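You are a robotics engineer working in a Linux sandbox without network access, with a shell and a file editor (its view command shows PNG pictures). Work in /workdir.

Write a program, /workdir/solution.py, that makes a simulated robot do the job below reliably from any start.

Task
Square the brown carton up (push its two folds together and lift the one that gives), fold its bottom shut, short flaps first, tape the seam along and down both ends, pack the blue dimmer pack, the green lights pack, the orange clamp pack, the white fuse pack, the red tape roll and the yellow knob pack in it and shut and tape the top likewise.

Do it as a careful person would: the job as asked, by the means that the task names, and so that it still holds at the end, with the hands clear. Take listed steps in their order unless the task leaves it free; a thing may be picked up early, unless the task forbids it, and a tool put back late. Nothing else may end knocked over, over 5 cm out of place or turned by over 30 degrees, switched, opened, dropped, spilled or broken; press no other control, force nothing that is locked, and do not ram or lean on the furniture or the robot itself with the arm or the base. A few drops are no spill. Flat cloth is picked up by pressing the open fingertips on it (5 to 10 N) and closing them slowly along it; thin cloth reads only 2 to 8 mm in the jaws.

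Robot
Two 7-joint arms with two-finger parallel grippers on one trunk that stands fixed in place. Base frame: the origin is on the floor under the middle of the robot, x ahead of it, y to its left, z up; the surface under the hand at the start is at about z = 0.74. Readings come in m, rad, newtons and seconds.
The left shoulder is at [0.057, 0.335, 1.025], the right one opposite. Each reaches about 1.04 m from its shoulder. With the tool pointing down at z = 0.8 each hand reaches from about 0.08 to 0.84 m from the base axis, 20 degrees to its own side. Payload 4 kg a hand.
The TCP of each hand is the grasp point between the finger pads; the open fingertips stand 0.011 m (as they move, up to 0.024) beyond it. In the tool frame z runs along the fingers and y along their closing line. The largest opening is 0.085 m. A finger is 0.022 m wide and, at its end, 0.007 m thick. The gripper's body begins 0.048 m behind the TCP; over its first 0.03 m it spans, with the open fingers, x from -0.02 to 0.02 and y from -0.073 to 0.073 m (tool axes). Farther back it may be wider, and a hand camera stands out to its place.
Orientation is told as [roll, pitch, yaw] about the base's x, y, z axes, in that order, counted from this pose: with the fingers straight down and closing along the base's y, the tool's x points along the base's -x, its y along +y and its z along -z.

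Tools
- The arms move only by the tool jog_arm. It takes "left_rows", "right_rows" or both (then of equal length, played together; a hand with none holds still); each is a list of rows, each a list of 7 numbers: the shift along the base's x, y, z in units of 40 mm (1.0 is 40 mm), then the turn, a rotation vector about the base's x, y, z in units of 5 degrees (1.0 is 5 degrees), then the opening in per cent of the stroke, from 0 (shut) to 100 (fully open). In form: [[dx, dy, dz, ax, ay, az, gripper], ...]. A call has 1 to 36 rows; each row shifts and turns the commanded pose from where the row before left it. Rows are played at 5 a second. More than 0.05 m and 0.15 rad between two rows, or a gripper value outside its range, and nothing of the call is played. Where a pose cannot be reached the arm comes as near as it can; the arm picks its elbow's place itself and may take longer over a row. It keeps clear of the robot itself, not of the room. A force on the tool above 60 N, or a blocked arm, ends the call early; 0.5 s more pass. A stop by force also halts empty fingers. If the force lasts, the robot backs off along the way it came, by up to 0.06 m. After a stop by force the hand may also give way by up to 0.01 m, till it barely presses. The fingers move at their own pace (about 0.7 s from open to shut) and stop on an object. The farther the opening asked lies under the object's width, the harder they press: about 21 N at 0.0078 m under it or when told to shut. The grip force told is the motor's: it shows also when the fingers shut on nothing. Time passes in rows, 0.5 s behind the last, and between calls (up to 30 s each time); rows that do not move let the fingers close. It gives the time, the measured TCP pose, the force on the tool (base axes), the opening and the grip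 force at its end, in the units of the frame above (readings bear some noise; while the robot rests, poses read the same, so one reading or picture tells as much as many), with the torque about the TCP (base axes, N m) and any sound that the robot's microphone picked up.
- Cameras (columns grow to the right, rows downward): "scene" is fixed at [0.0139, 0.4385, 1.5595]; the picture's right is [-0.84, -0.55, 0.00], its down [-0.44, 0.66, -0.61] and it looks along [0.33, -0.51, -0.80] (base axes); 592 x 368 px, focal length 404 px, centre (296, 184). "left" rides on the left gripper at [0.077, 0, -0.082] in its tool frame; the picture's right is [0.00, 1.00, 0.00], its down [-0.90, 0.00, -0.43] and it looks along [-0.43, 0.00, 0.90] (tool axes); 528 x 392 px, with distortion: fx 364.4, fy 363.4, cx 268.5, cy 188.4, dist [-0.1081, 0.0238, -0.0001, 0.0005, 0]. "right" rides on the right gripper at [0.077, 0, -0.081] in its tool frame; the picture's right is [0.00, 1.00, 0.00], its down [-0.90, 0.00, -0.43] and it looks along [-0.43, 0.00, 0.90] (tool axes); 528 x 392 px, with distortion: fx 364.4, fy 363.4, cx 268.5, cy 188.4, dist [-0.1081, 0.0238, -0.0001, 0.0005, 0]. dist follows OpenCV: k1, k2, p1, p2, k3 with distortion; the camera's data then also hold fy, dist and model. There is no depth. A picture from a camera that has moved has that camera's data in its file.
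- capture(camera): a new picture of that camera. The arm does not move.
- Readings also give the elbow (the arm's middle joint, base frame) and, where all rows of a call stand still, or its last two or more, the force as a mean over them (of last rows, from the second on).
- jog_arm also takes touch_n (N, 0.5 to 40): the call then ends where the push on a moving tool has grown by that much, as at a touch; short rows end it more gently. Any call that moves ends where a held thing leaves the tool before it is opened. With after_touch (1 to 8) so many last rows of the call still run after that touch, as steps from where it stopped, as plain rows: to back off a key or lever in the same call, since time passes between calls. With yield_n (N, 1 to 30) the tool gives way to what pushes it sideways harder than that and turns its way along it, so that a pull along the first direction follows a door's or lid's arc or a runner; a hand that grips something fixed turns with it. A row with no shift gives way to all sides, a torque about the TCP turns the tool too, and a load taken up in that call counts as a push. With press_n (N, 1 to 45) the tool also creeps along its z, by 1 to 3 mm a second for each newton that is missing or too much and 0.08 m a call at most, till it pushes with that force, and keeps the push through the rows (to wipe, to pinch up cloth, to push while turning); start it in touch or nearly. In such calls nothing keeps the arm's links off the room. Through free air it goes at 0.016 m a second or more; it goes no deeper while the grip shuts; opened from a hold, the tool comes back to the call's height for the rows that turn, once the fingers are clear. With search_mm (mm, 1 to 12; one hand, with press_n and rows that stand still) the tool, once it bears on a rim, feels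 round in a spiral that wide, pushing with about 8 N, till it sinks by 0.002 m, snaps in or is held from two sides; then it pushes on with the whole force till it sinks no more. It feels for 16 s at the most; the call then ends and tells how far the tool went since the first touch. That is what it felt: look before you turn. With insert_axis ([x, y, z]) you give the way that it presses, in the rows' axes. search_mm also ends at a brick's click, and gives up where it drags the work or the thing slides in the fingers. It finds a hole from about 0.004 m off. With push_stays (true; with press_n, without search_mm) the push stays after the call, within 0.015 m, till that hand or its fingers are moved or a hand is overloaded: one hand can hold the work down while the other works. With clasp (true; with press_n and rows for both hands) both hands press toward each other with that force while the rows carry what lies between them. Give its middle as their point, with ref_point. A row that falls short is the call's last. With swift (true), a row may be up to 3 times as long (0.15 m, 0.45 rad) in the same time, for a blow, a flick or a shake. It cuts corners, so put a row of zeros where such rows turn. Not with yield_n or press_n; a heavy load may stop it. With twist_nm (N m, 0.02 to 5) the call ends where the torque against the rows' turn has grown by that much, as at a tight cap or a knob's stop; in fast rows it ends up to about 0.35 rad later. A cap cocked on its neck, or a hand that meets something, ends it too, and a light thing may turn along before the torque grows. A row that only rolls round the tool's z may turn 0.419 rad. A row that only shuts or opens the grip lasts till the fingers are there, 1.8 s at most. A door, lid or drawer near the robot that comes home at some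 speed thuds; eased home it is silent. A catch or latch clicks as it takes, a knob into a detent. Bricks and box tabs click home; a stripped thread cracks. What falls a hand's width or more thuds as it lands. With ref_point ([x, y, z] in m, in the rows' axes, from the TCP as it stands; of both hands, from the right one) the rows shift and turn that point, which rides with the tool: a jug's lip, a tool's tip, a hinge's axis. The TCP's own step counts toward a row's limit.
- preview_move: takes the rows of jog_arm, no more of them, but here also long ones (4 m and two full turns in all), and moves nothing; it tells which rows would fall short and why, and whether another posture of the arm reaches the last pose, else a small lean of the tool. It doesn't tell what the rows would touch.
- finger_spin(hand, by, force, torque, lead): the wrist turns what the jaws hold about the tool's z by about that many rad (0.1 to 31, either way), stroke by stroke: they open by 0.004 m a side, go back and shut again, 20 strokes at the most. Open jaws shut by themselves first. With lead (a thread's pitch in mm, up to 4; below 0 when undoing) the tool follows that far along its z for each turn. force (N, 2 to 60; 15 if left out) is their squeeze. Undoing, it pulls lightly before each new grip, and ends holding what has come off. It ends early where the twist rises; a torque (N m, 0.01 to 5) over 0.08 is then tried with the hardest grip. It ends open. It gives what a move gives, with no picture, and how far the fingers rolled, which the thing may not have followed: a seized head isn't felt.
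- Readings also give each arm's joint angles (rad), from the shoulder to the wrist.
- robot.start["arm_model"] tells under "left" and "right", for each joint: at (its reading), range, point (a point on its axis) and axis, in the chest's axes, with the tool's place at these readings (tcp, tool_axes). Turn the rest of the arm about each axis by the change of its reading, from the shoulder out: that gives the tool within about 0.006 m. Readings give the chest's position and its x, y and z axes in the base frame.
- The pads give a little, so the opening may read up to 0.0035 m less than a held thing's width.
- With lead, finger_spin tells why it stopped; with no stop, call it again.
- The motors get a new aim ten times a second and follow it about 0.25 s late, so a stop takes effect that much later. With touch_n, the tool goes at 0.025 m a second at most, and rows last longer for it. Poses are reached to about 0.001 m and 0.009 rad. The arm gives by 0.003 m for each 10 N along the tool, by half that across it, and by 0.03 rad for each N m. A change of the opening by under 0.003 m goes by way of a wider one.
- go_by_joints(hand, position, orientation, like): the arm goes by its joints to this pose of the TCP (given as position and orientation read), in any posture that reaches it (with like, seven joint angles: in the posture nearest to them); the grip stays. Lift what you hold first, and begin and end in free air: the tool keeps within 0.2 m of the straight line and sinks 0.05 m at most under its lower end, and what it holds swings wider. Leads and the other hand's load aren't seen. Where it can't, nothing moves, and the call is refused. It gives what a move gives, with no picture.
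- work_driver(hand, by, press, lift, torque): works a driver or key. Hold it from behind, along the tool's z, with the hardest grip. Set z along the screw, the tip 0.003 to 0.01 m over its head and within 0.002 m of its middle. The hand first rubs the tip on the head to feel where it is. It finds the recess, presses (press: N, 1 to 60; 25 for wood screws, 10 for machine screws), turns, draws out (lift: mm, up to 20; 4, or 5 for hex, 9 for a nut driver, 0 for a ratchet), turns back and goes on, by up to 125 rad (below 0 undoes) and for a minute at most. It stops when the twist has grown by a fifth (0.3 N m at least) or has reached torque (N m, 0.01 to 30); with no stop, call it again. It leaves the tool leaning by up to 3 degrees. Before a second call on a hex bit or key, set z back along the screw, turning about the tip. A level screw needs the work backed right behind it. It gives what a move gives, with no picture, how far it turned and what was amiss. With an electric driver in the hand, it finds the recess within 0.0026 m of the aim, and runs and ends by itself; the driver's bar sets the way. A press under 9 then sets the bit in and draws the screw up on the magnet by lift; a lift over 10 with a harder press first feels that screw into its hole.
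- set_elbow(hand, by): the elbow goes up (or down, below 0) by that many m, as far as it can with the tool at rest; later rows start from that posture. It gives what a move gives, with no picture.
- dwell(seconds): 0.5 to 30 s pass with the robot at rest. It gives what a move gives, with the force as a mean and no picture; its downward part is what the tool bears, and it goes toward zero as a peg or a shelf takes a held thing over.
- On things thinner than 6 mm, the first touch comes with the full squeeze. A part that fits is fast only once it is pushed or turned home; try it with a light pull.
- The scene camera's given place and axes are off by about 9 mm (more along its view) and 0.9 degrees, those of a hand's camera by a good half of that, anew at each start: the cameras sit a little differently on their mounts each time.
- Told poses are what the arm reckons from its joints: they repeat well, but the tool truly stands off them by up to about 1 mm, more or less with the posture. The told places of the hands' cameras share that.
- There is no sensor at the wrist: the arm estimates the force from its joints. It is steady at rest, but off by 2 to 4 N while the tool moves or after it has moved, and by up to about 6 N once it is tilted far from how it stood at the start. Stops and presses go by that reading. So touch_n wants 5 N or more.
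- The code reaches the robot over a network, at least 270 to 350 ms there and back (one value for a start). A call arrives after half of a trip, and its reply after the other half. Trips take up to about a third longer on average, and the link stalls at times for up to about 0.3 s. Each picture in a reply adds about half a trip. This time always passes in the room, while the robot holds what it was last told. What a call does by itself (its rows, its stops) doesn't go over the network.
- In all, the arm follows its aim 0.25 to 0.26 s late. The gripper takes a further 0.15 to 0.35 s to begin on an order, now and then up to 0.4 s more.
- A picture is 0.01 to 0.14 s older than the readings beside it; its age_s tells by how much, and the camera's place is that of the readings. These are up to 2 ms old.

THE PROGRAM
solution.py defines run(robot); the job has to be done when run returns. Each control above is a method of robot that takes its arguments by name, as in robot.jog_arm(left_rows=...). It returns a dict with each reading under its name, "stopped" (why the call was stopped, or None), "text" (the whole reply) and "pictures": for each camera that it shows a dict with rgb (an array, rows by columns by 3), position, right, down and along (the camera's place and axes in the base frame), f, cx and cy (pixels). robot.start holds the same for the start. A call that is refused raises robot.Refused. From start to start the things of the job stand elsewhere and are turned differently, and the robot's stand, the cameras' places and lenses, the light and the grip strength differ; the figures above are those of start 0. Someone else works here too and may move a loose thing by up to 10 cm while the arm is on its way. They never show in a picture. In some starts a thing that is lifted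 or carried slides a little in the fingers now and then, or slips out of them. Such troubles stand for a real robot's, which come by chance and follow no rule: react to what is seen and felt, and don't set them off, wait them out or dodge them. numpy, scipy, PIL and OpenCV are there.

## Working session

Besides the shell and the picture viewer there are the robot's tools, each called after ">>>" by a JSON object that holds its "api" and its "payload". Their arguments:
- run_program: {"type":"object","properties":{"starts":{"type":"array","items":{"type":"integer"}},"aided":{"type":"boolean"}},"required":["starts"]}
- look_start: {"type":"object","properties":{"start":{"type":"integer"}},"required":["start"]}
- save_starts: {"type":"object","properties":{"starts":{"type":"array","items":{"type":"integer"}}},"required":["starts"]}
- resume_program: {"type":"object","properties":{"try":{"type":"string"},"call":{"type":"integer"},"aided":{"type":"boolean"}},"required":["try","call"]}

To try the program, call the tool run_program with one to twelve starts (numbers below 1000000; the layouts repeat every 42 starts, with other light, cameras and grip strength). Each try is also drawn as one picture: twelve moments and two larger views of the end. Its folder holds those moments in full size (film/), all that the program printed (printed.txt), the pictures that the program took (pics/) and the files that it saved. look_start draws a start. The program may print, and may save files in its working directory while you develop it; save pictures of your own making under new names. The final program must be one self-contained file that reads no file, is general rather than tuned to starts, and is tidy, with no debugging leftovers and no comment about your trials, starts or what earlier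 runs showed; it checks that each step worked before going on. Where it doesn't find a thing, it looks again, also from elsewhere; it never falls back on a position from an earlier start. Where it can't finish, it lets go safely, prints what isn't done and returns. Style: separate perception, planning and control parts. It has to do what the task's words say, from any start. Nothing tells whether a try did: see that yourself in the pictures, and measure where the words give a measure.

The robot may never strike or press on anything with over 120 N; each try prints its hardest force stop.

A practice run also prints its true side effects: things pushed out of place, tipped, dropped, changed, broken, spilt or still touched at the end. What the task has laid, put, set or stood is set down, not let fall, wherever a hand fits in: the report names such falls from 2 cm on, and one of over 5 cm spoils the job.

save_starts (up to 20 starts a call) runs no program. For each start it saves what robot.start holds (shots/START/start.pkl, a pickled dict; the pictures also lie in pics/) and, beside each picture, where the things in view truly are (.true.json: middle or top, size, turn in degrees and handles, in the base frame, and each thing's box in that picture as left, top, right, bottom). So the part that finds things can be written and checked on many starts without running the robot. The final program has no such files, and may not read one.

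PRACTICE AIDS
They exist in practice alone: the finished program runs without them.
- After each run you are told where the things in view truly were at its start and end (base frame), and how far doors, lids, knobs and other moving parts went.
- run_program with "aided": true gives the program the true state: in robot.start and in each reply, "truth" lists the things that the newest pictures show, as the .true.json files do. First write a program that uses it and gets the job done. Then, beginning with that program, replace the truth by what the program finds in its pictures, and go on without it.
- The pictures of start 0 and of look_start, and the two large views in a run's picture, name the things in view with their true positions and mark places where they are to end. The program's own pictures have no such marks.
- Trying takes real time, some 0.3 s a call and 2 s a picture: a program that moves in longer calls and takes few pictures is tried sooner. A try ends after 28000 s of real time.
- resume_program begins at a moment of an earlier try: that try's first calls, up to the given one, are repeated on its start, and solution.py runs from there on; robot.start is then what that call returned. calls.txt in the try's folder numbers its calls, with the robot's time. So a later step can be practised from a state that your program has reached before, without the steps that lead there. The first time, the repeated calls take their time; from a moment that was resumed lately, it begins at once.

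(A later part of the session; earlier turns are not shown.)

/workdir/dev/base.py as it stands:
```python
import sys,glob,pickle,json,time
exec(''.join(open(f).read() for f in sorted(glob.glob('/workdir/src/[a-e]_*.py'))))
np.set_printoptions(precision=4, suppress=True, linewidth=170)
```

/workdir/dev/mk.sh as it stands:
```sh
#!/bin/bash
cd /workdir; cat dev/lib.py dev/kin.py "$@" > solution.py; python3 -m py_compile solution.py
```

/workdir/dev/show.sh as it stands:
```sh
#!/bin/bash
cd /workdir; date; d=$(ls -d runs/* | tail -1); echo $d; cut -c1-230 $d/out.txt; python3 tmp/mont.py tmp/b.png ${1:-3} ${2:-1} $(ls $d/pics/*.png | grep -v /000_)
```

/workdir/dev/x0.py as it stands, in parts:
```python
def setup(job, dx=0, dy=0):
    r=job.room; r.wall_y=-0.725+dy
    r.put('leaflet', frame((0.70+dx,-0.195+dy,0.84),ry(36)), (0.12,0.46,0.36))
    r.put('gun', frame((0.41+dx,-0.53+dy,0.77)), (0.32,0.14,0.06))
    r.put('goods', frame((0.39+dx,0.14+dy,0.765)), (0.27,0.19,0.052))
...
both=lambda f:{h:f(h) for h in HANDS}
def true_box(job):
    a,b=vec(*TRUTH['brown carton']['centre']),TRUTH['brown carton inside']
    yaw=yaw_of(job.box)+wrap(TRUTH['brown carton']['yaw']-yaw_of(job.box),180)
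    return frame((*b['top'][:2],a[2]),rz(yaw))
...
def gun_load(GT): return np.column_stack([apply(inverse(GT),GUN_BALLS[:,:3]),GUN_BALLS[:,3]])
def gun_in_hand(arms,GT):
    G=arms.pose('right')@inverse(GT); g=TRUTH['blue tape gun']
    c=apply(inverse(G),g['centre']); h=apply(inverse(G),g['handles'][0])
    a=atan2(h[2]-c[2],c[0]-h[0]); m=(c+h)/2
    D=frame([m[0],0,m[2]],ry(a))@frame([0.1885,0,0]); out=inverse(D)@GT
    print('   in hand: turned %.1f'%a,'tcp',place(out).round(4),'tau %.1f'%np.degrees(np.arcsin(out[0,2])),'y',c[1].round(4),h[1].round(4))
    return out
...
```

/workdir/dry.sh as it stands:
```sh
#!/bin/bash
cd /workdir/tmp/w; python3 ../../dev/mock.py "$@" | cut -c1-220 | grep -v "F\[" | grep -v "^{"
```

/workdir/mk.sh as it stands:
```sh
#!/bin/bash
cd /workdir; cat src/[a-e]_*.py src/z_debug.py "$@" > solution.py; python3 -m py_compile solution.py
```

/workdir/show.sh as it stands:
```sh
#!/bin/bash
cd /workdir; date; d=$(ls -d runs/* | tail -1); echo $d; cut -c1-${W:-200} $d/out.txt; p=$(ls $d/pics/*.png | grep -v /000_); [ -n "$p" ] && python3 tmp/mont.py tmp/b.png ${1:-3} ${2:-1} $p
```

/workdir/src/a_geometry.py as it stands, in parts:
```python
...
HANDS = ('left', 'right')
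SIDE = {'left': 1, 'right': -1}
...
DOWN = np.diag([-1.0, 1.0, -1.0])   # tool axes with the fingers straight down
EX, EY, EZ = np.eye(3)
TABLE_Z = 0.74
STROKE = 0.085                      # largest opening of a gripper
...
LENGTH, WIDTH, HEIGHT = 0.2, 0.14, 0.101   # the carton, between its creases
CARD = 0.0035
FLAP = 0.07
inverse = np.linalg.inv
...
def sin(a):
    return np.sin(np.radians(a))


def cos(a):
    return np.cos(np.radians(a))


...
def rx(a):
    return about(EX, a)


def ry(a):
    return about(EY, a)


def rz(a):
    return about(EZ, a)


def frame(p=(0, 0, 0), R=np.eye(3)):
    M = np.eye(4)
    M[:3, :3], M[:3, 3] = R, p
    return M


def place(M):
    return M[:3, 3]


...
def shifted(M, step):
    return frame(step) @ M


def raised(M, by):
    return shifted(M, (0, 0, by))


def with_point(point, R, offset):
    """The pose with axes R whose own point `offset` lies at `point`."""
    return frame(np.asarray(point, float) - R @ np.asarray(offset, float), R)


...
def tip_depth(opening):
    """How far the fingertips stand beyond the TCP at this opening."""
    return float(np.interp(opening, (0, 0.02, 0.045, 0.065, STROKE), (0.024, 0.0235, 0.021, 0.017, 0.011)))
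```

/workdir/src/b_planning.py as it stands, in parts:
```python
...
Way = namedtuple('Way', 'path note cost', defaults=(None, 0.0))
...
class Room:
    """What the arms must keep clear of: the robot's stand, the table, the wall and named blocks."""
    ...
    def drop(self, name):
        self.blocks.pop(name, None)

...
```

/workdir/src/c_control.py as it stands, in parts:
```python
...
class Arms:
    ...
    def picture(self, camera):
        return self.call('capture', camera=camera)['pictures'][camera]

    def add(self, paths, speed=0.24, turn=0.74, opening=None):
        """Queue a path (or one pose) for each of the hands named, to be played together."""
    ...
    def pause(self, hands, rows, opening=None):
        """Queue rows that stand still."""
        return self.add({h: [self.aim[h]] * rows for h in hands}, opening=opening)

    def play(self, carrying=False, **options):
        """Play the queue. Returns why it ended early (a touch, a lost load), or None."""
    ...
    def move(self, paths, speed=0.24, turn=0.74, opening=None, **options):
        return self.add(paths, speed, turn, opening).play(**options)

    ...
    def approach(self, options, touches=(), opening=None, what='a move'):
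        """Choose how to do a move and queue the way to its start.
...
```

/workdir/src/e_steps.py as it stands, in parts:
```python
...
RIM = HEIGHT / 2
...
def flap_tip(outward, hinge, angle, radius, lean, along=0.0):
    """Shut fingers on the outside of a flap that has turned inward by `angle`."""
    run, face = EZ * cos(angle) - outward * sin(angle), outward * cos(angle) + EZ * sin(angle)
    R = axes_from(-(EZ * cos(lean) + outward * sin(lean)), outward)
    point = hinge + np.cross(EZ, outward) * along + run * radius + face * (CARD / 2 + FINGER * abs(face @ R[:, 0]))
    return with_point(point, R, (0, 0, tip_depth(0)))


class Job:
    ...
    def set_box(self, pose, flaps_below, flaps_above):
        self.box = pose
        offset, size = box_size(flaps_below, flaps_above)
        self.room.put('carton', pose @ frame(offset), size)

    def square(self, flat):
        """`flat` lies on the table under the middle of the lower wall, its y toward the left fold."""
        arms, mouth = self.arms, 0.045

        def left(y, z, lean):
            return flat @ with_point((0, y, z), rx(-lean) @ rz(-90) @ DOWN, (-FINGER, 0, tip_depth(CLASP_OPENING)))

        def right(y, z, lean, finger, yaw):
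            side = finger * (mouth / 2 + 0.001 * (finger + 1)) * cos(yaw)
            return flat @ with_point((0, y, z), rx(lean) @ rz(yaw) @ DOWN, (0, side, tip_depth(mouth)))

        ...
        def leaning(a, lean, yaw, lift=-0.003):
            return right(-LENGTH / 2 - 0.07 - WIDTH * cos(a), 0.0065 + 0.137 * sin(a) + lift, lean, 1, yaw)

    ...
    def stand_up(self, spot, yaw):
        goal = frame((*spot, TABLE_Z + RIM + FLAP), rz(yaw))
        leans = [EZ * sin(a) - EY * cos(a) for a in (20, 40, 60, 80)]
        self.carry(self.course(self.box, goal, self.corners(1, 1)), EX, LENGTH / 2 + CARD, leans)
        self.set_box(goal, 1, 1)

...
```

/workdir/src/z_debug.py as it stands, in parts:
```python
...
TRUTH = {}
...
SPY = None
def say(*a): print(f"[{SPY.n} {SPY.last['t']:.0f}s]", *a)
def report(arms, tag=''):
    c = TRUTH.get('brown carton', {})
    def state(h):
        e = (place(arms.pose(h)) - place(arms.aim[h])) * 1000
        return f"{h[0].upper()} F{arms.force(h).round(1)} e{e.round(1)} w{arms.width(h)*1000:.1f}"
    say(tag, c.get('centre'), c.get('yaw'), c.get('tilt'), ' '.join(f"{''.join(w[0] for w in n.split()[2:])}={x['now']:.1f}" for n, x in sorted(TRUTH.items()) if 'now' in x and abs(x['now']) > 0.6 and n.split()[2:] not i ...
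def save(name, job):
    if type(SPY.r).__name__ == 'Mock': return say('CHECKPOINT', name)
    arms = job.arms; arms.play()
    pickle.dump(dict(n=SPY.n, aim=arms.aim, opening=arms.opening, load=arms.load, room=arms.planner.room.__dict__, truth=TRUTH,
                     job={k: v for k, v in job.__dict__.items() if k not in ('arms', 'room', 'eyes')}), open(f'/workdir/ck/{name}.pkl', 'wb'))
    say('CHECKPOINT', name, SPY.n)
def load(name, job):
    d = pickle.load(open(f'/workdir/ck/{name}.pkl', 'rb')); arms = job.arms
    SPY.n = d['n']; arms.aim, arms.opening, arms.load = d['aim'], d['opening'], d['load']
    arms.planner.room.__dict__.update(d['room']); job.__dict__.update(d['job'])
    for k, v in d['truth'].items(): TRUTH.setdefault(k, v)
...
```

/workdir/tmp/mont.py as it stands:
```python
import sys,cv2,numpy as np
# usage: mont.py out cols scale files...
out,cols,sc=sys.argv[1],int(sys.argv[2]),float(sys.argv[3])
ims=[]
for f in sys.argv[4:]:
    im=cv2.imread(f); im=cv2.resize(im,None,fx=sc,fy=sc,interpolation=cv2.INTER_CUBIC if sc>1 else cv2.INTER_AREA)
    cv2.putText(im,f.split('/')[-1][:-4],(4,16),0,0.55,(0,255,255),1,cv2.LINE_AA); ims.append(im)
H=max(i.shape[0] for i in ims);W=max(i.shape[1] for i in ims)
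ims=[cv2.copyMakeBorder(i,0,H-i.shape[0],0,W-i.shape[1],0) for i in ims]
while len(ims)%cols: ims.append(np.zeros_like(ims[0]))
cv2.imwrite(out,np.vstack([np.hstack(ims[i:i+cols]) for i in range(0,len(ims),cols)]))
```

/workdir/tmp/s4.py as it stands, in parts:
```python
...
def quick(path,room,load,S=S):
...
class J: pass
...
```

```bash
cd /workdir; cat > tmp/s5.py <<'E'
exec(open('/workdir/tmp/s4.py').read().split("if __name__")[0])
tau=int(sys.argv[1]); last=int(sys.argv[2]); cut=int(sys.argv[3]); first=int(sys.argv[4])
GT=frame([-0.19,0.0335,0],ry(-tau)@rz(180)@DOWN); load=gun_load(GT)
def tape_path(B,GT,last):
    top=RIM+CARD/2; end=LENGTH/2+CARD; r=0.012
    W=lambda x,z,phi: B@frame((x,0,top+z),ry(phi)@rx(90))@GT
    return [W(end+r+0.015,-0.06,86),W(end+r,-0.06,first),W(end+r,r,first),W(0.02,r,80),W(-end-r,r,last),W(-end-r,-0.06,last),W(-end-r,-0.06,cut)]
psis=(-90,-80,-70,-60,-50,10,20,25,30,35,40,45,50,55,60,65,70)
print(' '*21,*['%4d'%p for p in psis])
for dx,dy in ((0,0.05),(0,0),(0,-0.1),(0.05,0.05)):
    j=J(); j.room=Room(); setup(j,dx,dy)
    for cx in (0.37,0.41,0.45):
      for cy in (-0.24,-0.18,-0.12):
        row=[]
        for psi in psis:
            Bs=[frame((cx+dx,cy+dy,TABLE_Z+RIM+z),rz(psi)) for z in (FLAP,CARD)]
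            if cx+0.104*abs(cos(psi))+0.074*abs(sin(psi))>0.555: row.append('    '); continue
            c=[quick(tape_path(B,GT,last),j.room,load) for B in Bs]
            row.append('   .' if None in c else '%4.1f'%max(c) if max(c)<100 else '   -')
        print('%5.2f %5.2f %5.2f %4.2f'%(dx,dy,cx,-cy),*row)
E
python3 tmp/s5.py 36 35 55 90
```

```text
                       -90  -80  -70  -60  -50   10   20   25   30   35   40   45   50   55   60   65   70
 0.00  0.05  0.37 0.24    .    .    .    .    .    .    .    -    -    -    -    -    -    -    -    -    -
 0.00  0.05  0.37 0.18    .    .    .    .    .    .    .    .    .    -    -    -  2.1  1.7  1.5    -    -
 0.00  0.05  0.37 0.12    .    .    .    .    .    .    .    .    .    .    .  1.1  0.6  1.0    -    -    .
 0.00  0.05  0.41 0.24    .    .    .    .    .    .    .    -    -    -    -    -    -    -    -    -    -
 0.00  0.05  0.41 0.18    .    .    .    .    -    .    .    .    .    -  1.2  1.2    -    -    .    .    .
 0.00  0.05  0.41 0.12    .    .    .    .    -    .    .    .    .    .  0.2  1.0    .    .    .    .    .
 0.00  0.05  0.45 0.24    .    .                                                                           
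 0.00  0.05  0.45 0.18    .    .                                                                           
 0.00  0.05  0.45 0.12    .    .                                                                           
 0.00  0.00  0.37 0.24    .    .    .    .    .    .    -    -    -    -    -    -    -    -    -    -    -
 0.00  0.00  0.37 0.18    .    .    .    .    .    .    .    .    -    -    -  1.9  1.6  1.3  2.0    -    -
 0.00  0.00  0.37 0.12    .    .    .    .    .    .    .    .    .    .    -    -  0.8  0.9  1.5    -    -
 0.00  0.00  0.41 0.24    .    .    .    .    .    .    -    -  2.3    -    -    -    -    -    -    -    -
 0.00  0.00  0.41 0.18    .    .    .    .    .    .    .    -    -  1.1  1.0  1.1    -    -    -    -    -
 0.00  0.00  0.41 0.12    .    .    .    .    -    .    .    .    .  1.1  0.7  0.9    -    -    .    .    .
 0.00  0.00  0.45 0.24    .    .                                                                           
 0.00  0.00  0.45 0.18    .    .                                                                           
 0.00  0.00  0.45 0.12    .    .                                                                           
 0.00 -0.10  0.37 0.24    .    .    .    .    .    -    -  1.3  2.1    -    -    -    -    -    -    -    -
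 0.00 -0.10  0.37 0.18    .    .    .    .    .    -    -    -    -  0.7  1.0  1.7  2.5    -    -    -    -
 0.00 -0.10  0.37 0.12    .    .    .    .    .    .    -    -    -    -  1.0  0.5  0.8  1.3    -    -    -
 0.00 -0.10  0.41 0.24    .    .    .    .    .    -  0.9  0.8  1.5    -    -    -    -    -    -    -    -
 0.00 -0.10  0.41 0.18    .    .    .    .    .    -    -  0.9  0.4  1.0  1.5    -    -    -    -    -    -
 0.00 -0.10  0.41 0.12    .    .    .    .    .    .    -    -    -  0.4  0.8  1.4    -    -    -    -    -
 0.00 -0.10  0.45 0.24    .    .                                                                           
 0.00 -0.10  0.45 0.18    .    .                                                                           
 0.00 -0.10  0.45 0.12    .    .                                                                           
 0.05  0.05  0.37 0.24    .    .    .    .    .    .    .    -    -    -    -    -    -    -    -    .    .
 0.05  0.05  0.37 0.18    .    .    .    .    -    .    .    .    .  0.9  0.9  1.4    -    .    .    .    .
 0.05  0.05  0.37 0.12    .    .    .    .    -    .    .    .    .    .  0.5  1.6    .    .    .    .    .
 0.05  0.05  0.41 0.24    .    .  0.0    -    .    .    .  1.3  1.5    -    .    .    .    .    .    .    .
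 0.05  0.05  0.41 0.18    .    .    .  0.7    -    .    .    .  0.4  1.5    .    .    .    .    .    .    .
 0.05  0.05  0.41 0.12    .    .  1.0  0.2    -    .    .    .    .    .    .    .    .    .    .    .    .
 0.05  0.05  0.45 0.24    .  0.0                                                                           
 0.05  0.05  0.45 0.18    .  0.0                                                                           
 0.05  0.05  0.45 0.12  0.0  0.4                                                                           
```

```bash
cd /workdir; cat > dev/x8.py <<'E'
def main(robot):
    job=Job(robot); setup(job); arms=job.arms
    job.square(frame((0.37,-0.125,TABLE_Z)))
    job.stand_up((0.40,-0.16),42)
    arms.picture('scene'); job.set_box(true_box(job),1,1); print(job.box); save('stood',job)
    half,height=LENGTH/2+CARD/2,RIM-CARD
    def tip(h,a,lean=15,r=0.05):
        o=EX*SIDE[h]; return job.box@flap_tip(o,o*half+EZ*height,a,r,lean)
    arms.approach(both(lambda h:[Way([raised(shifted(tip(h,0),job.box[:3,0]*SIDE[h]*0.025),0.02)]+[tip(h,a) for a in (0,45,90,135)])]),('carton',),both(lambda h:0))
    arms.add(both(lambda h:[tip(h,a,15 if a<120 else 8) for a in np.linspace(0,155,11)]),speed=0.07).pause(HANDS,20).play(); report(arms,'over')
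    say(arms.read['left_grasp_force'],arms.read['right_grasp_force'])
    arms.move(both(lambda h:[tip(h,a,12) for a in np.linspace(155,60,5)]+[raised(tip(h,60,12),0.08)]),speed=0.12); arms.picture('scene'); report(arms,'short')
    job.set_box(true_box(job),1,1)
    half,height=WIDTH/2+CARD/2,RIM
    def tip(h,a,lean=25,r=0.042):
        o=EY*SIDE[h]; return job.box@flap_tip(o,o*half+EZ*height,a,r,lean)
    arms.approach(both(lambda h:[Way([raised(shifted(tip(h,0),job.box[:3,1]*SIDE[h]*0.025),0.02)]+[tip(h,a) for a in (0,45,90)])]),('carton',),both(lambda h:0))
    arms.move(both(lambda h:[tip(h,a) for a in (0,15,30,45,60,75,90,100)]),speed=0.06); report(arms,f'long')
    arms.pause(HANDS,10).play()
    arms.move(both(lambda h:[tip(h,75),tip(h,45),shifted(raised(tip(h,45),0.06),job.box[:3,1]*SIDE[h]*0.08)]),speed=0.12); arms.picture('scene'); report(arms,'long')
    job.set_box(true_box(job),1,0.6)
    save('long',job)
    G0=frame([0.5515,-0.5755,0.769]); GT=frame([-0.19,0.0335,0.002],ry(-34)@rz(180)@DOWN); pick=G0@GT
    arms.approach({'right':[Way([raised(pick,0.12),pick,raised(pick,0.25)])]},('gun','table'),{'right':0.05})
    arms.add({'right':raised(pick,0.03)}).move({'right':pick},speed=0.05); arms.picture('right'); report(arms,'at gun'); arms.pause(['right'],5,{'right':0}).play()
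    arms.move({'right':raised(pick,0.03)},speed=0.04,carrying=True); arms.picture('right'); gun_in_hand(arms,GT)
    arms.move({'right':raised(pick,0.25)},speed=0.12,carrying=True); arms.picture('right')
    job.GT=gun_in_hand(arms,GT); arms.load['right']=gun_load(job.GT); job.room.drop('gun')
    say(arms.read['left_grasp_force'],arms.read['right_grasp_force'])
    top=RIM+CARD/2
    def hold(x,z,pitch,roll,flip): return job.box@with_point((x,0,top+z),ry(-pitch)@rx(-roll)@rz(flip)@DOWN,(0,0,tip_depth(0.07)))
    w=arms.approach({'left':[Way([hold(-0.04,0.07,p,0,f),hold(-0.04,-0.007,p,0,f)]) for p in (15,) for f in (0,)]},('carton',),{'left':0.07})['left']
    arms.move({'left':w.path[1]},speed=0.05); arms.picture('scene'); report(arms,'held')
    save('gun',job)
E
./mk.sh dev/x0.py dev/x8.py; ./dry.sh 19 | grep -v TEXT | head -40
```

```text
===== 19
[0 0s]   plan 0.2s cost 1.8 [('l', '1.1', 0, 4, None), ('r', '0.6', 1, 4, None)]
[7 28s]   plan 0.3s cost 100.0 []
      0 left span 0.34-0.88 cost 206.2 arm 0.044 hand 0.041@(3, 5) own 0.057 margin -0.38@(23, 5) jump 0.36 miss 0.183 n 0/24
      1 left span 0.31-0.86 cost 307.4 arm -0.004 hand 0.010@(3, 5) own 0.075 margin -0.28@(23, 5) jump 0.38 miss 0.126 n 0/24
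      2 left span 0.30-0.80 cost 307.5 arm -0.035 hand 0.019@(20, 0) own 0.122 margin -0.21@(23, 5) jump 0.37 miss 0.068 n 0/24
      3 left span 0.29-0.84 cost 205.7 arm 0.042 hand 0.034@(3, 5) own 0.105 margin -0.29@(23, 5) jump 0.40 miss 0.132 n 0/24
      4 left span 0.26-0.82 cost 308.7 arm 0.005 hand 0.008@(3, 5) own 0.092 margin -0.33@(23, 5) jump 0.53 miss 0.118 n 0/24
      5 left span 0.27-0.78 cost 308.1 arm -0.038 hand 0.005@(20, 0) own 0.143 margin -0.17@(23, 5) jump 0.41 miss 0.048 n 0/24
      6 left span 0.27-0.79 cost 104.0 arm 0.050 hand 0.023@(3, 5) own 0.147 margin -0.11@(23, 5) jump 0.39 miss 0.037 n 0/24
      7 left span 0.23-0.77 no posture
      8 left span 0.25-0.75 no posture
      9 left span 0.27-0.71 cost 103.5 arm 0.065 hand -0.003@(3, 4) own 0.156 margin 0.03@(3, 5) jump 0.37 miss 0.024 n 0/24
      10 left span 0.23-0.71 no posture
      11 left span 0.25-0.71 no posture
      0 right span 0.29-0.38 cost 0.7 arm 0.078 hand 0.028@(3, 5) own 0.106 margin 0.17@(4, 3) jump 0.18 miss 0.007 n 19/24
      1 right span 0.30-0.37 cost 1.6 arm 0.066 hand -0.003@(4, 5) own 0.062 margin 0.21@(23, 3) jump 0.17 miss 0.004 n 9/24
      2 right span 0.22-0.44 cost 305.9 arm 0.008 hand -0.010@(3, 2) own 0.057 margin -0.06@(23, 3) jump 0.14 miss 0.003 n 0/24
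      3 right span 0.23-0.33 cost 102.2 arm 0.115 hand 0.020@(4, 5) own 0.088 margin -0.02@(4, 3) jump 0.27 miss 0.008 n 0/24
      4 right span 0.26-0.33 cost 102.7 arm 0.066 hand -0.005@(4, 5) own 0.055 margin 0.09@(21, 3) jump 0.18 miss 0.003 n 0/24
      5 right span 0.20-0.42 cost 306.6 arm 0.005 hand -0.010@(3, 2) own 0.050 margin -0.13@(23, 3) jump 0.16 miss 0.004 n 0/24
      6 right span 0.18-0.29 no posture
      7 right span 0.21-0.32 cost 204.8 arm 0.049 hand -0.008@(4, 5) own 0.050 margin -0.09@(20, 3) jump 0.20 miss 0.004 n 0/24
      8 right span 0.17-0.42 cost 308.5 arm 0.009 hand -0.011@(3, 1) own 0.018 margin -0.23@(23, 6) jump 0.20 miss 0.003 n 0/24
      9 right span 0.12-0.27 no posture
      10 right span 0.14-0.34 cost 210.3 arm 0.022 hand -0.022@(4, 3) own 0.020 margin -0.36@(20, 3) jump 0.38 miss 0.037 n 0/24
      11 right span 0.13-0.43 cost 312.3 arm -0.025 hand -0.025@(3, 1) own 0.020 margin -0.42@(18, 3) jump 0.33 miss 0.011 n 0/24
Traceback (most recent call last):
  File "solution.py", line 732, in run
    try: main(SPY)
         ~~~~^^^^^
  File "solution.py", line 787, in main
    job.stand_up((0.40,-0.16),42)
    ~~~~~~~~~~~~^^^^^^^^^^^^^^^^^
  File "solution.py", line 639, in stand_up
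    self.carry(self.course(self.box, goal, self.corners(1, 1)), EX, LENGTH / 2 + CARD, leans)
    ~~~~~~~~~~^^^^^^^^^^^^^^^^^^^^^^^^^^^^^^^^^^^^^^^^^^^^^^^^^^^^^^^^^^^^^^^^^^^^^^^^^^^^^^^
  File "solution.py", line 614, in carry
    way = arms.approach(ways, ('carton',), dict.fromkeys(HANDS, CLASP_OPENING), 'carrying the carton')
  File "solution.py", line 498, in approach
```

```bash
cd /workdir; sed -i 's/    job.stand_up((0.40,-0.16),42)/    job.stand_up((0.39,-0.21),85); arms.picture("scene"); job.set_box(true_box(job),1,1); job.turn_to((0.40,-0.16),42)/' dev/x8.py
cat >> dev/x0.py <<'E'
_true_box=true_box
def true_box(job): return job.box if type(SPY.r).__name__=='Mock' else _true_box(job)
_gun_in_hand=gun_in_hand
def gun_in_hand(arms,GT): return GT if type(SPY.r).__name__=='Mock' else _gun_in_hand(arms,GT)
E
./mk.sh dev/x0.py dev/x8.py; ./dry.sh 19 | grep -v TEXT | head -40
```

```text
===== 19
[0 0s]   plan 0.2s cost 1.8 [('l', '1.1', 0, 4, None), ('r', '0.6', 1, 4, None)]
[7 28s]   plan 1.5s cost 7.1 [('l', '1.8', 1, 0, [-0.1, 0.8, -1.1, 2.3, -0.5, -0.4, -1.5]), ('r', '5.3', 1, 1, [-1.4, 0.4, -0.8, 1.9, -0.6, 1.3, -0.5])]
[16 54s]   plan 1.0s cost 2.4 [('r', '2.4', 1, 4, None)]
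[16 54s]   plan 0.2s cost 0.7 [('l', '0.7', 11, 4, None)]
[[ 0.7431 -0.6691  0.      0.4   ]
 [ 0.6691  0.7431  0.     -0.16  ]
 [ 0.      0.      1.      0.8605]
 [ 0.      0.      0.      1.    ]]
[24 68s] CHECKPOINT stood
[24 68s]   plan 0.1s cost 2.4 [('l', '0.1', 0, 4, None), ('r', '2.3', 0, 4, None)]
  MOCK right miss 0.028 margin 0.06
[26 80s] 0 0
[28 83s]   plan 0.1s cost 1.7 [('r', '0.4', 0, 4, None), ('l', '1.2', 0, 0, [-1.4, -0.3, -2.2, 1.9, 2.8, -0.6, 0.2])]
[36 106s] CHECKPOINT long
[36 106s]   plan 0.0s cost 100.0 []
      0 right span 0.24-0.35 cost 102.0 arm 0.118 hand 0.115@(10, 6) own 0.177 margin 0.01@(3, 6) jump 0.27 miss 0.019 n 0/11
Traceback (most recent call last):
  File "solution.py", line 732, in run
    try: main(SPY)
         ~~~~^^^^^
  File "solution.py", line 811, in main
    arms.approach({'right':[Way([raised(pick,0.12),pick,raised(pick,0.25)])]},('gun','table'),{'right':0.05})
    ~~~~~~~~~~~~~^^^^^^^^^^^^^^^^^^^^^^^^^^^^^^^^^^^^^^^^^^^^^^^^^^^^^^^^^^^^^^^^^^^^^^^^^^^^^^^^^^^^^^^^^^^^
  File "solution.py", line 498, in approach
    raise Trouble('no arm posture for ' + what)
Trouble: no arm posture for a move
```

```bash
cd /workdir; python3 - <<'E'
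s=open('dev/x8.py').read()
a=s.index("    G0=frame([0.5515"); b=s.index("    job.GT=gun_in_hand")
s=s[:a]+'''    G0=frame([0.5515,-0.5755,0.769]); GT=frame([-0.188,0.0335,0.0],ry(-14)@rz(180)@DOWN); pick=G0@GT
    nose=frame((0.012,0,-0.029))
    def swung(a): return frame(place(G0@nose@frame(R=ry(a))@inverse(nose)@GT),pick[:3,:3])
    arms.approach({'right':[Way([raised(pick,0.12),pick,raised(pick,0.25)])]},('gun','table'),{'right':0.05})
    arms.add({'right':raised(pick,0.03)}).move({'right':pick},speed=0.05); arms.picture('right'); report(arms,'at gun'); arms.pause(['right'],5,{'right':0}).play()
    for a in (10,20,30,40):
        arms.move({'right':[swung(a-5),swung(a)]},speed=0.05,carrying=True); arms.picture('right'); report(arms,'swing'); gun_in_hand(arms,GT)
    arms.move({'right':raised(pick,0.25)},speed=0.1,carrying=True); arms.picture('right')
'''+s[b:]
open('dev/x8.py','w').write(s)
E
./mk.sh dev/x0.py dev/x8.py; ./dry.sh 19 | grep -v TEXT | tail -8
```

```text
  MOCK right miss 0.028 margin 0.06
[26 80s] 0 0
[28 83s]   plan 0.1s cost 1.7 [('r', '0.4', 0, 4, None), ('l', '1.2', 0, 0, [-1.4, -0.3, -2.2, 1.9, 2.8, -0.6, 0.2])]
[36 106s] CHECKPOINT long
[36 106s]   plan 0.0s cost 0.2 [('r', '0.2', 0, 1, None)]
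[49 124s] 0 0
[49 124s]   plan 0.1s cost 2.3 [('l', '2.3', 0, 0, [1.0, 0.9, -0.5, 0.8, 0.6, 1.7, 1.1])]
[54 136s] CHECKPOINT gun
```

>>> {"api": "run_program", "payload": {"starts": [61], "aided": true}}

```text
start 61: the program ran to its end; ended at 100 s after 34 calls; force stops 0; side effects: none; picture: runs/036_start61/film.png
truly, at the start (base frame, m): brown carton middle [0.37, -0.125, 0.742], turned -90.0 degrees; blue dimmer pack middle [0.49, 0.192, 0.771], turned -88.0 degrees; brown carton inside top [0.325, -0.125, 0.813], turned -90.0 degrees; green lights pack middle [0.49, 0.086, 0.771], turned -92.0 degrees; orange clamp pack middle [0.39, 0.192, 0.766], turned -93.0 degrees; white fuse pack middle [0.39, 0.086, 0.762], turned -86.0 degrees; red tape roll middle [0.292, 0.192, 0.76], turned -90.0 degrees; yellow knob pack middle [0.292, 0.086, 0.765], turned -94.0 degrees; carton leaflet middle [0.66, -0.195, 0.873], turned -90.0 degrees; brown carton front top flap middle [0.456, -0.125, 0.742], turned to 0.0 degrees (shut 90.0, open 0.0); brown carton left top flap middle [0.452, -0.095, 0.748], turned to 0.0 degrees (shut 90.0, open 0.0); brown carton back top flap middle [0.456, -0.265, 0.751], turned to 0.0 degrees (shut 90.0, open 0.0); brown carton left wall middle [0.37, -0.095, 0.748], turned to 2.0 degrees (shut 90.0, open 0.0); brown carton back wall middle [0.37, -0.265, 0.751], turned to 178.0 degrees (shut 90.0, open 0.0); goods board middle [0.39, 0.14, 0.745], turned -90.0 degrees; brown carton left bottom flap middle [0.288, -0.095, 0.748], turned to 0.0 degrees (shut 90.0, open 0.0)
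truly, at the end (base frame, m): brown carton middle [0.37, -0.233, 0.742], turned -89.0 degrees; blue dimmer pack middle [0.49, 0.192, 0.771], turned -88.0 degrees; brown carton inside top [0.325, -0.234, 0.813], turned -89.0 degrees; green lights pack middle [0.49, 0.086, 0.771], turned -92.0 degrees; orange clamp pack middle [0.39, 0.192, 0.766], turned -93.0 degrees; white fuse pack middle [0.39, 0.086, 0.762], turned -86.0 degrees; red tape roll middle [0.292, 0.192, 0.76], turned -90.0 degrees; yellow knob pack middle [0.292, 0.086, 0.765], turned -94.0 degrees; brown carton left bottom flap middle [0.287, -0.205, 0.748], turned to 0.0 degrees (shut 90.0, open 0.0); brown carton left wall middle [0.369, -0.203, 0.748], turned to 2.0 degrees (shut 90.0, open 0.0); brown carton back bottom flap middle [0.287, -0.375, 0.751], turned to 0.0 degrees (shut 90.0, open 0.0); brown carton back wall middle [0.373, -0.373, 0.751], turned to 178.0 degrees (shut 90.0, open 0.0); brown carton front bottom flap middle [0.283, -0.235, 0.742], turned to 0.2 degrees (shut 90.0, open 0.0); brown carton left top flap middle [0.451, -0.201, 0.748], turned to 0.0 degrees (shut 90.0, open 0.0); brown carton back top flap middle [0.46, -0.371, 0.751], turned to 0.0 degrees (shut 90.0, open 0.0); brown carton front top flap middle [0.456, -0.231, 0.742], turned to 0.1 degrees (shut 90.0, open 0.0)
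truly, parts that move: brown carton front top flap turns from 90 (shut) to 0 (open) degrees: 0 at the start, 0 to 0.1 on the way, 0.1 at the end; brown carton left top flap turns from 90 (shut) to 0 (open) degrees: 0 at the start, 0 to 0 on the way, 0 at the end; brown carton back top flap turns from 90 (shut) to 0 (open) degrees: 0 at the start, 0 to 0 on the way, 0 at the end; brown carton left wall turns from 90 (shut) to 0 (open) degrees: 2 at the start, 2 to 13.3 on the way, 2 at the end; brown carton back wall turns from 90 (shut) to 0 (open) degrees: 178 at the start, 166.7 to 178 on the way, 178 at the end; brown carton left bottom flap turns from 90 (shut) to 0 (open) degrees: 0 at the start, 0 to 0 on the way, 0 at the end; brown carton back bottom flap turns from 90 (shut) to 0 (open) degrees: 0 at the start, 0 to 0 on the way, 0 at the end; brown carton front bottom flap turns from 90 (shut) to 0 (open) degrees: 0 at the start, 0 to 0.2 on the way, 0.2 at the end
```

```bash
cd /workdir; W=200 ./show.sh 4 0.7 | grep -v "plan " | tail -42
```

```text
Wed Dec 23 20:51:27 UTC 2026
runs/036_start61
[2 12s] push [0.372, -0.128, 0.742] -89.0 0 lw=2.2 L F[-1.4 34.5 10.1] e[ 1.4 20.8 -0.2] w62.0 R F[  0.5 -29.9  -0.5] e[  8.  -21.2  -1.9] w52.4
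  [3] TEXT ['stopped in row 10 (left hand): the held thing left the tool; the commanded pose is now the measured one']
  [4] TEXT ['stopped in row 1 (left hand): the held thing left the tool; the commanded pose is now the measured one']
[5 18s] opening [0.371, -0.14, 0.742] -90.0 0 lw=3.4 L F[0.2 0.6 0.7] e[ 0.1 -0.   0.6] w60.1 R F[ 1.3 -0.2 -0.3] e[ 0.3  0.8 -0. ] w44.9
[6 21s] up [0.371, -0.23, 0.742] -90.0 0 lw=3.1 L F[0.7 5.6 4.2] e[0.4 0.8 2.9] w60.8 R F[ 0.3 -1.2  0.2] e[-0.6  0.9 -0.3] w44.9
[7 25s] held [0.371, -0.231, 0.742] -90.0 0 lw=3.1 L F[ 0.2 -1.3  0.4] e[ 0.1 -0.7  0.1] w60.1 R F[0.7 0.3 0.8] e[-0.3  0.8  0. ] w44.9
[8 28s] over [0.371, -0.231, 0.742] -90.0 0 lw=3.1 L F[ 0.4 -1.1  0.3] e[ 0.  -0.7  0.3] w60.1 R F[ 0.7 -0.1  0.6] e[-0.3  0.8 -0.1] w44.9
[9 31s] free [0.371, -0.231, 0.742] -90.0 0 lw=3.1 L F[-0.3 -1.9 -0.4] e[ 0.1 -0.8  0.3] w60.1 R F[ 0.4  0.  -0.2] e[-0.3  1.   0. ] w44.9
[16 54s] clasped [0.371, -0.231, 0.742] -90.0 0 lw=3.1 L F[ 0.2  0.5 -0.2] e[-0.2 -0.1  0.2] w60.1 R F[ 1.3 -2.1 -1.8] e[-0.4 -0.2  0. ] w60.1
[17 60s] set down [0.371, -0.231, 0.742] -90.0 0 lw=3.1 L F[-0.6 -0.6  1. ] e[ 0.4 -0.3 -0.6] w60.1 R F[ 2.5 -1.7 -0.1] e[ 0.1 -0.5 -0.1] w60.1
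[18 62s] let go [0.371, -0.231, 0.742] -90.0 0 lw=3.1 L F[ 0.8 -1.5  0.5] e[-0.1  0.3  0.3] w60.1 R F[ 2.  -1.  -2.4] e[-0.  -0.9  0.4] w60.1
[21 69s] pinched [0.371, -0.231, 0.742] -90.0 0 lw=3.1 L F[0.6 0.4 0. ] e[-0.1  0.2 -0.2] w0.0 R F[ 2.  -2.1 -1.4] e[-0.1 -0.5 -0.1] w60.1
[23 70s] lifted [0.371, -0.231, 0.742] -90.0 0 lw=3.1 L F[ 2.1 -0.4 -1.3] e[0.2 0.  0.2] w0.0 R F[ 2.  -1.9  0.1] e[-0.1 -0.5 -0. ] w60.1
[24 74s] turned [0.371, -0.231, 0.742] -90.0 0 lw=3.1 L F[0.8 0.4 0.5] e[-0.  -0.3  0.2] w0.0 R F[ 2.5 -1.7 -0.8] e[-0.1 -0.5 -0. ] w60.1
[25 75s] down [0.371, -0.231, 0.742] -90.0 0 lw=3.1 L F[ 3.7 -0.3  0.4] e[0.3 0.  0. ] w0.0 R F[ 2.7 -2.3 -0.6] e[-0.1 -0.5 -0. ] w60.1
[26 78s] free [0.371, -0.231, 0.742] -90.0 0 lw=3.1 L F[3.2 1.1 2.5] e[-0.1  0.3  0.5] w40.0 R F[ 1.7 -1.7 -1.1] e[-0.1 -0.5 -0.1] w60.1
[[ 0.    -1.     0.     0.326]
 [ 1.     0.     0.    -0.231]
 [ 0.     0.     1.     0.742]
 [ 0.     0.     0.     1.   ]]
[27 78s] CHECKPOINT stood 27
[32 97s] over [0.37, -0.233, 0.742] -89.0 0 lw=2.0 L F[0.5 0.4 1.7] e[-0.4  0.3  0.3] w0.0 R F[ 0.7  5.  13.9] e[-0.2  2.2  4.3] w0.0
[32 97s] 18.2 13.0
[34 100s] short [0.37, -0.233, 0.742] -89.0 0 lw=2.0 L F[0.4 0.3 0.4] e[ 0.1 -0.   1. ] w0.0 R F[1.5 1.4 0.7] e[0.  0.  0.7] w0.0
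      0 left span 0.59-0.59 cost 0.2 arm 0.071 hand 0.012@(0, 4) own 0.263 margin 0.76@(0, 5) jump 0.06 miss 0.001 n 27/4
      0 right span 0.46-0.54 cost 0.0 arm 0.113 hand 0.065@(3, 9) own 0.229 margin 0.27@(0, 0) jump 0.14 miss 0.003 n 51/4
Traceback (most recent call last):
  File "solution.py", line 732, in run
    try: main(SPY)
         ~~~~^^^^^
  File "solution.py", line 804, in main
    arms.approach(both(lambda h:[Way([raised(shifted(tip(h,0),job.box[:3,1]*SIDE[h]*0.025),0.02)]+[tip(h,a) for a in (0,45,90)])]),('carton',),both(lambda h:0))
    ~~~~~~~~~~~~~^^^^^^^^^^^^^^^^^^^^^^^^^^^^^^^^^^^^^^^^^^^^^^^^^^^^^^^^^^^^^^^^^^^^^^^^^^^^^^^^^^^^^^^^^^^^^^^^^^^^^^^^^^^^^^^^^^^^^^^^^^^^^^^^^^^^^^^^^^^^^^^
  File "solution.py", line 498, in approach
    raise Trouble('no arm posture for ' + what)
<run_path>.Trouble: no arm posture for a move
```

View /workdir/tmp/b.png

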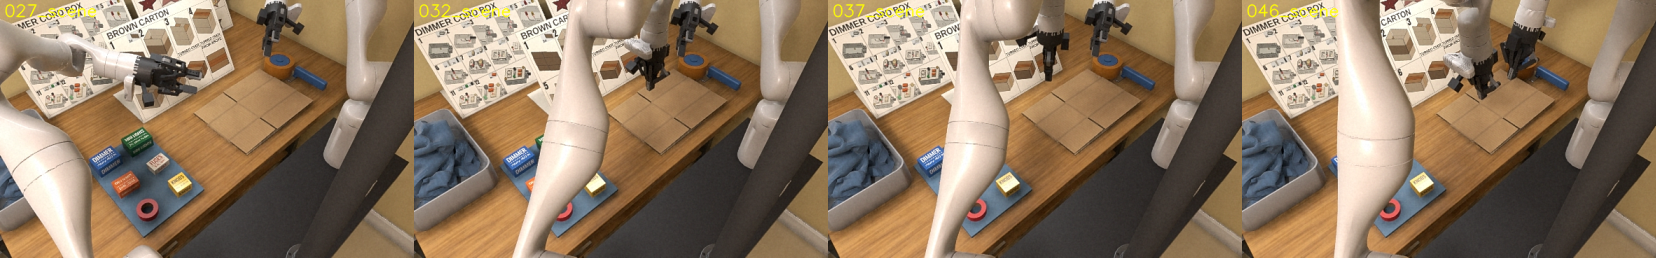

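```bash
cd /workdir; python3 - <<'E'
s=open('src/e_steps.py').read()
s=s.replace("arms, mouth = self.arms, 0.045","arms, mouth = self.arms, STROKE")
s=s.replace("right(-LENGTH / 2 - 0.07 - WIDTH * cos(a)","right(-LENGTH / 2 - 0.115 + mouth - WIDTH * cos(a)")
open('src/e_steps.py','w').write(s)
s=open('dev/x8.py').read()
s=s.replace("    job.stand_up(","    assert TRUTH['brown carton left wall']['now']>70 or type(SPY.r).__name__=='Mock'\n    job.stand_up(")
s=s.replace("    job.square(frame((0.37,-0.125,TABLE_Z)))\n","    job.square(frame((0.37,-0.125,TABLE_Z))); arms.picture('scene'); report(arms)\n")
open('dev/x8.py','w').write(s)
E
./mk.sh dev/x0.py dev/x8.py; ./dry.sh 19 | grep -v TEXT | head -3
```

```text
===== 19
[0 0s]   plan 0.2s cost 1.4 [('l', '1.1', 0, 4, None), ('r', '0.3', 1, 4, None)]
[8 29s]   plan 1.5s cost 7.1 [('l', '1.8', 1, 0, [-0.1, 0.8, -1.1, 2.3, -0.5, -0.4, -1.5]), ('r', '5.3', 1, 1, [-1.4, 0.4, -0.8, 1.9, -0.6, 1.3, -0.5])]
```

>>> {"api": "run_program", "payload": {"starts": [61], "aided": true}}

```text
start 61: the program ran to its end; ended at 31 s after 9 calls; force stops 0; side effects: none; picture: runs/037_start61/film.png
truly, at the start (base frame, m): brown carton middle [0.37, -0.125, 0.742], turned -90.0 degrees; blue dimmer pack middle [0.49, 0.192, 0.771], turned -88.0 degrees; brown carton inside top [0.325, -0.125, 0.813], turned -90.0 degrees; green lights pack middle [0.49, 0.086, 0.771], turned -92.0 degrees; orange clamp pack middle [0.39, 0.192, 0.766], turned -93.0 degrees; white fuse pack middle [0.39, 0.086, 0.762], turned -86.0 degrees; red tape roll middle [0.292, 0.192, 0.76], turned -90.0 degrees; yellow knob pack middle [0.292, 0.086, 0.765], turned -94.0 degrees; carton leaflet middle [0.66, -0.195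, 0.873], turned -90.0 degrees; brown carton front top flap middle [0.456, -0.125, 0.742], turned to 0.0 degrees (shut 90.0, open 0.0); brown carton left top flap middle [0.452, -0.095, 0.748], turned to 0.0 degrees (shut 90.0, open 0.0); brown carton back top flap middle [0.456, -0.265, 0.751], turned to 0.0 degrees (shut 90.0, open 0.0); brown carton left wall middle [0.37, -0.095, 0.748], turned to 2.0 degrees (shut 90.0, open 0.0); brown carton back wall middle [0.37, -0.265, 0.751], turned to 178.0 degrees (shut 90.0, open 0.0); goods board middle [0.39, 0.14, 0.745], turned -90.0 degrees; brown carton left bottom flap middle [0.288, -0.095, 0.748], turned to 0.0 degrees (shut 90.0, open 0.0)
truly, at the end (base frame, m): brown carton middle [0.383, -0.229, 0.742], turned -85.0 degrees; blue dimmer pack middle [0.49, 0.192, 0.771], turned -88.0 degrees; brown carton inside top [0.339, -0.233, 0.813], turned -85.0 degrees; green lights pack middle [0.49, 0.086, 0.771], turned -92.0 degrees; orange clamp pack middle [0.39, 0.192, 0.766], turned -93.0 degrees; white fuse pack middle [0.39, 0.086, 0.762], turned -86.0 degrees; red tape roll middle [0.292, 0.192, 0.76], turned -90.0 degrees; yellow knob pack middle [0.292, 0.086, 0.765], turned -94.0 degrees; brown carton back wall middle [0.396, -0.368, 0.752], turned to 177.5 degrees (shut 90.0, open 0.0); brown carton back bottom flap middle [0.31, -0.376, 0.752], turned to 0.0 degrees (shut 90.0, open 0.0); brown carton left wall middle [0.381, -0.199, 0.749], turned to 2.5 degrees (shut 90.0, open 0.0); brown carton front bottom flap middle [0.297, -0.237, 0.742], turned to 0.1 degrees (shut 90.0, open 0.0); brown carton left bottom flap middle [0.299, -0.206, 0.749], turned to 0.0 degrees (shut 90.0, open 0.0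); brown carton back top flap middle [0.482, -0.36, 0.752], turned to 0.0 degrees (shut 90.0, open 0.0); brown carton front top flap middle [0.469, -0.221, 0.742], turned to 0.0 degrees (shut 90.0, open 0.0); brown carton left top flap middle [0.463, -0.191, 0.749], turned to 0.0 degrees (shut 90.0, open 0.0)
truly, parts that move: brown carton front top flap turns from 90 (shut) to 0 (open) degrees: 0 at the start, 0 to 0.1 on the way, 0 at the end; brown carton left top flap turns from 90 (shut) to 0 (open) degrees: 0 at the start, 0 to 0 on the way, 0 at the end; brown carton back top flap turns from 90 (shut) to 0 (open) degrees: 0 at the start, 0 to 0 on the way, 0 at the end; brown carton left wall turns from 90 (shut) to 0 (open) degrees: 2 at the start, 2 to 8 on the way, 2.5 at the end; brown carton back wall turns from 90 (shut) to 0 (open) degrees: 178 at the start, 172 to 178 on the way, 177.5 at the end; brown carton left bottom flap turns from 90 (shut) to 0 (open) degrees: 0 at the start, 0 to 0 on the way, 0 at the end; brown carton back bottom flap turns from 90 (shut) to 0 (open) degrees: 0 at the start, 0 to 0 on the way, 0 at the end; brown carton front bottom flap turns from 90 (shut) to 0 (open) degrees: 0.1 at the start, 0 to 0.1 on the way, 0.1 at the end
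```

```bash
cd /workdir; W=200 ./show.sh 4 0.7 | grep -v "plan " | tail -52
```

```text
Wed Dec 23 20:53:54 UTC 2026
runs/037_start61
[2 12s] push [0.373, -0.126, 0.742] -89.0 0 lw=2.6 L F[-2.6 36.8 11.6] e[ 1.2 22.  -0.3] w62.0 R F[  0.3 -31.3   0.9] e[  8.9 -23.1  -1.5] w85.5
  [3] TEXT ['stopped in row 10 (left hand): the held thing left the tool; the commanded pose is now the measured one']
[4 16s] opening [0.376, -0.134, 0.742] -90.0 0 lw=2.4 L F[0.3 3.8 4.2] e[1.8 1.  2.6] w60.5 R F[ 1.   0.  -0.5] e[-0.2 -0.1 -0. ] w85.2
[5 19s] up [0.383, -0.229, 0.742] -85.0 0 lw=2.5 L F[0.8 3.  3.5] e[1.9 1.7 2.9] w61.2 R F[ 1.7 -0.4 -0.9] e[-0.3 -0.2 -0.3] w85.2
[6 24s] held [0.383, -0.229, 0.742] -85.0 0 lw=2.5 L F[ 0.6 -0.1  0.3] e[ 0.9  0.9 -0.3] w60.1 R F[0.3 1.5 0. ] e[-0.1  0.3 -0.6] w85.2
[7 27s] over [0.383, -0.229, 0.742] -85.0 0 lw=2.5 L F[ 0.6 -0.4  0.4] e[0.3 0.6 0.1] w60.1 R F[-0.7  0.2  0.2] e[-0.4  0.4 -1.1] w85.2
[8 30s] free [0.383, -0.229, 0.742] -85.0 0 lw=2.5 L F[ 0.  -0.7  0.4] e[0.3 0.5 0.1] w60.1 R F[0.2 0.9 0.1] e[-0.2 -0.4 -0.2] w85.2
[9 30s]  [0.383, -0.229, 0.742] -85.0 0 lw=2.5 L F[ 0.  -0.7  0.4] e[0.3 0.5 0.1] w60.1 R F[0.2 0.9 0.1] e[-0.2 -0.4 -0.2] w85.2
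Traceback (most recent call last):
  File "solution.py", line 732, in run
    try: main(SPY)
         ~~~~^^^^^
  File "solution.py", line 791, in main
    assert TRUTH['brown carton left wall']['now']>70 or type(SPY.r).__name__=='Mock'
           ^^^^^^^^^^^^^^^^^^^^^^^^^^^^^^^^^^^^^^^^^^^^^^^^^^^^^^^^^^^^^^^^^^^^^^^^^
AssertionError
```

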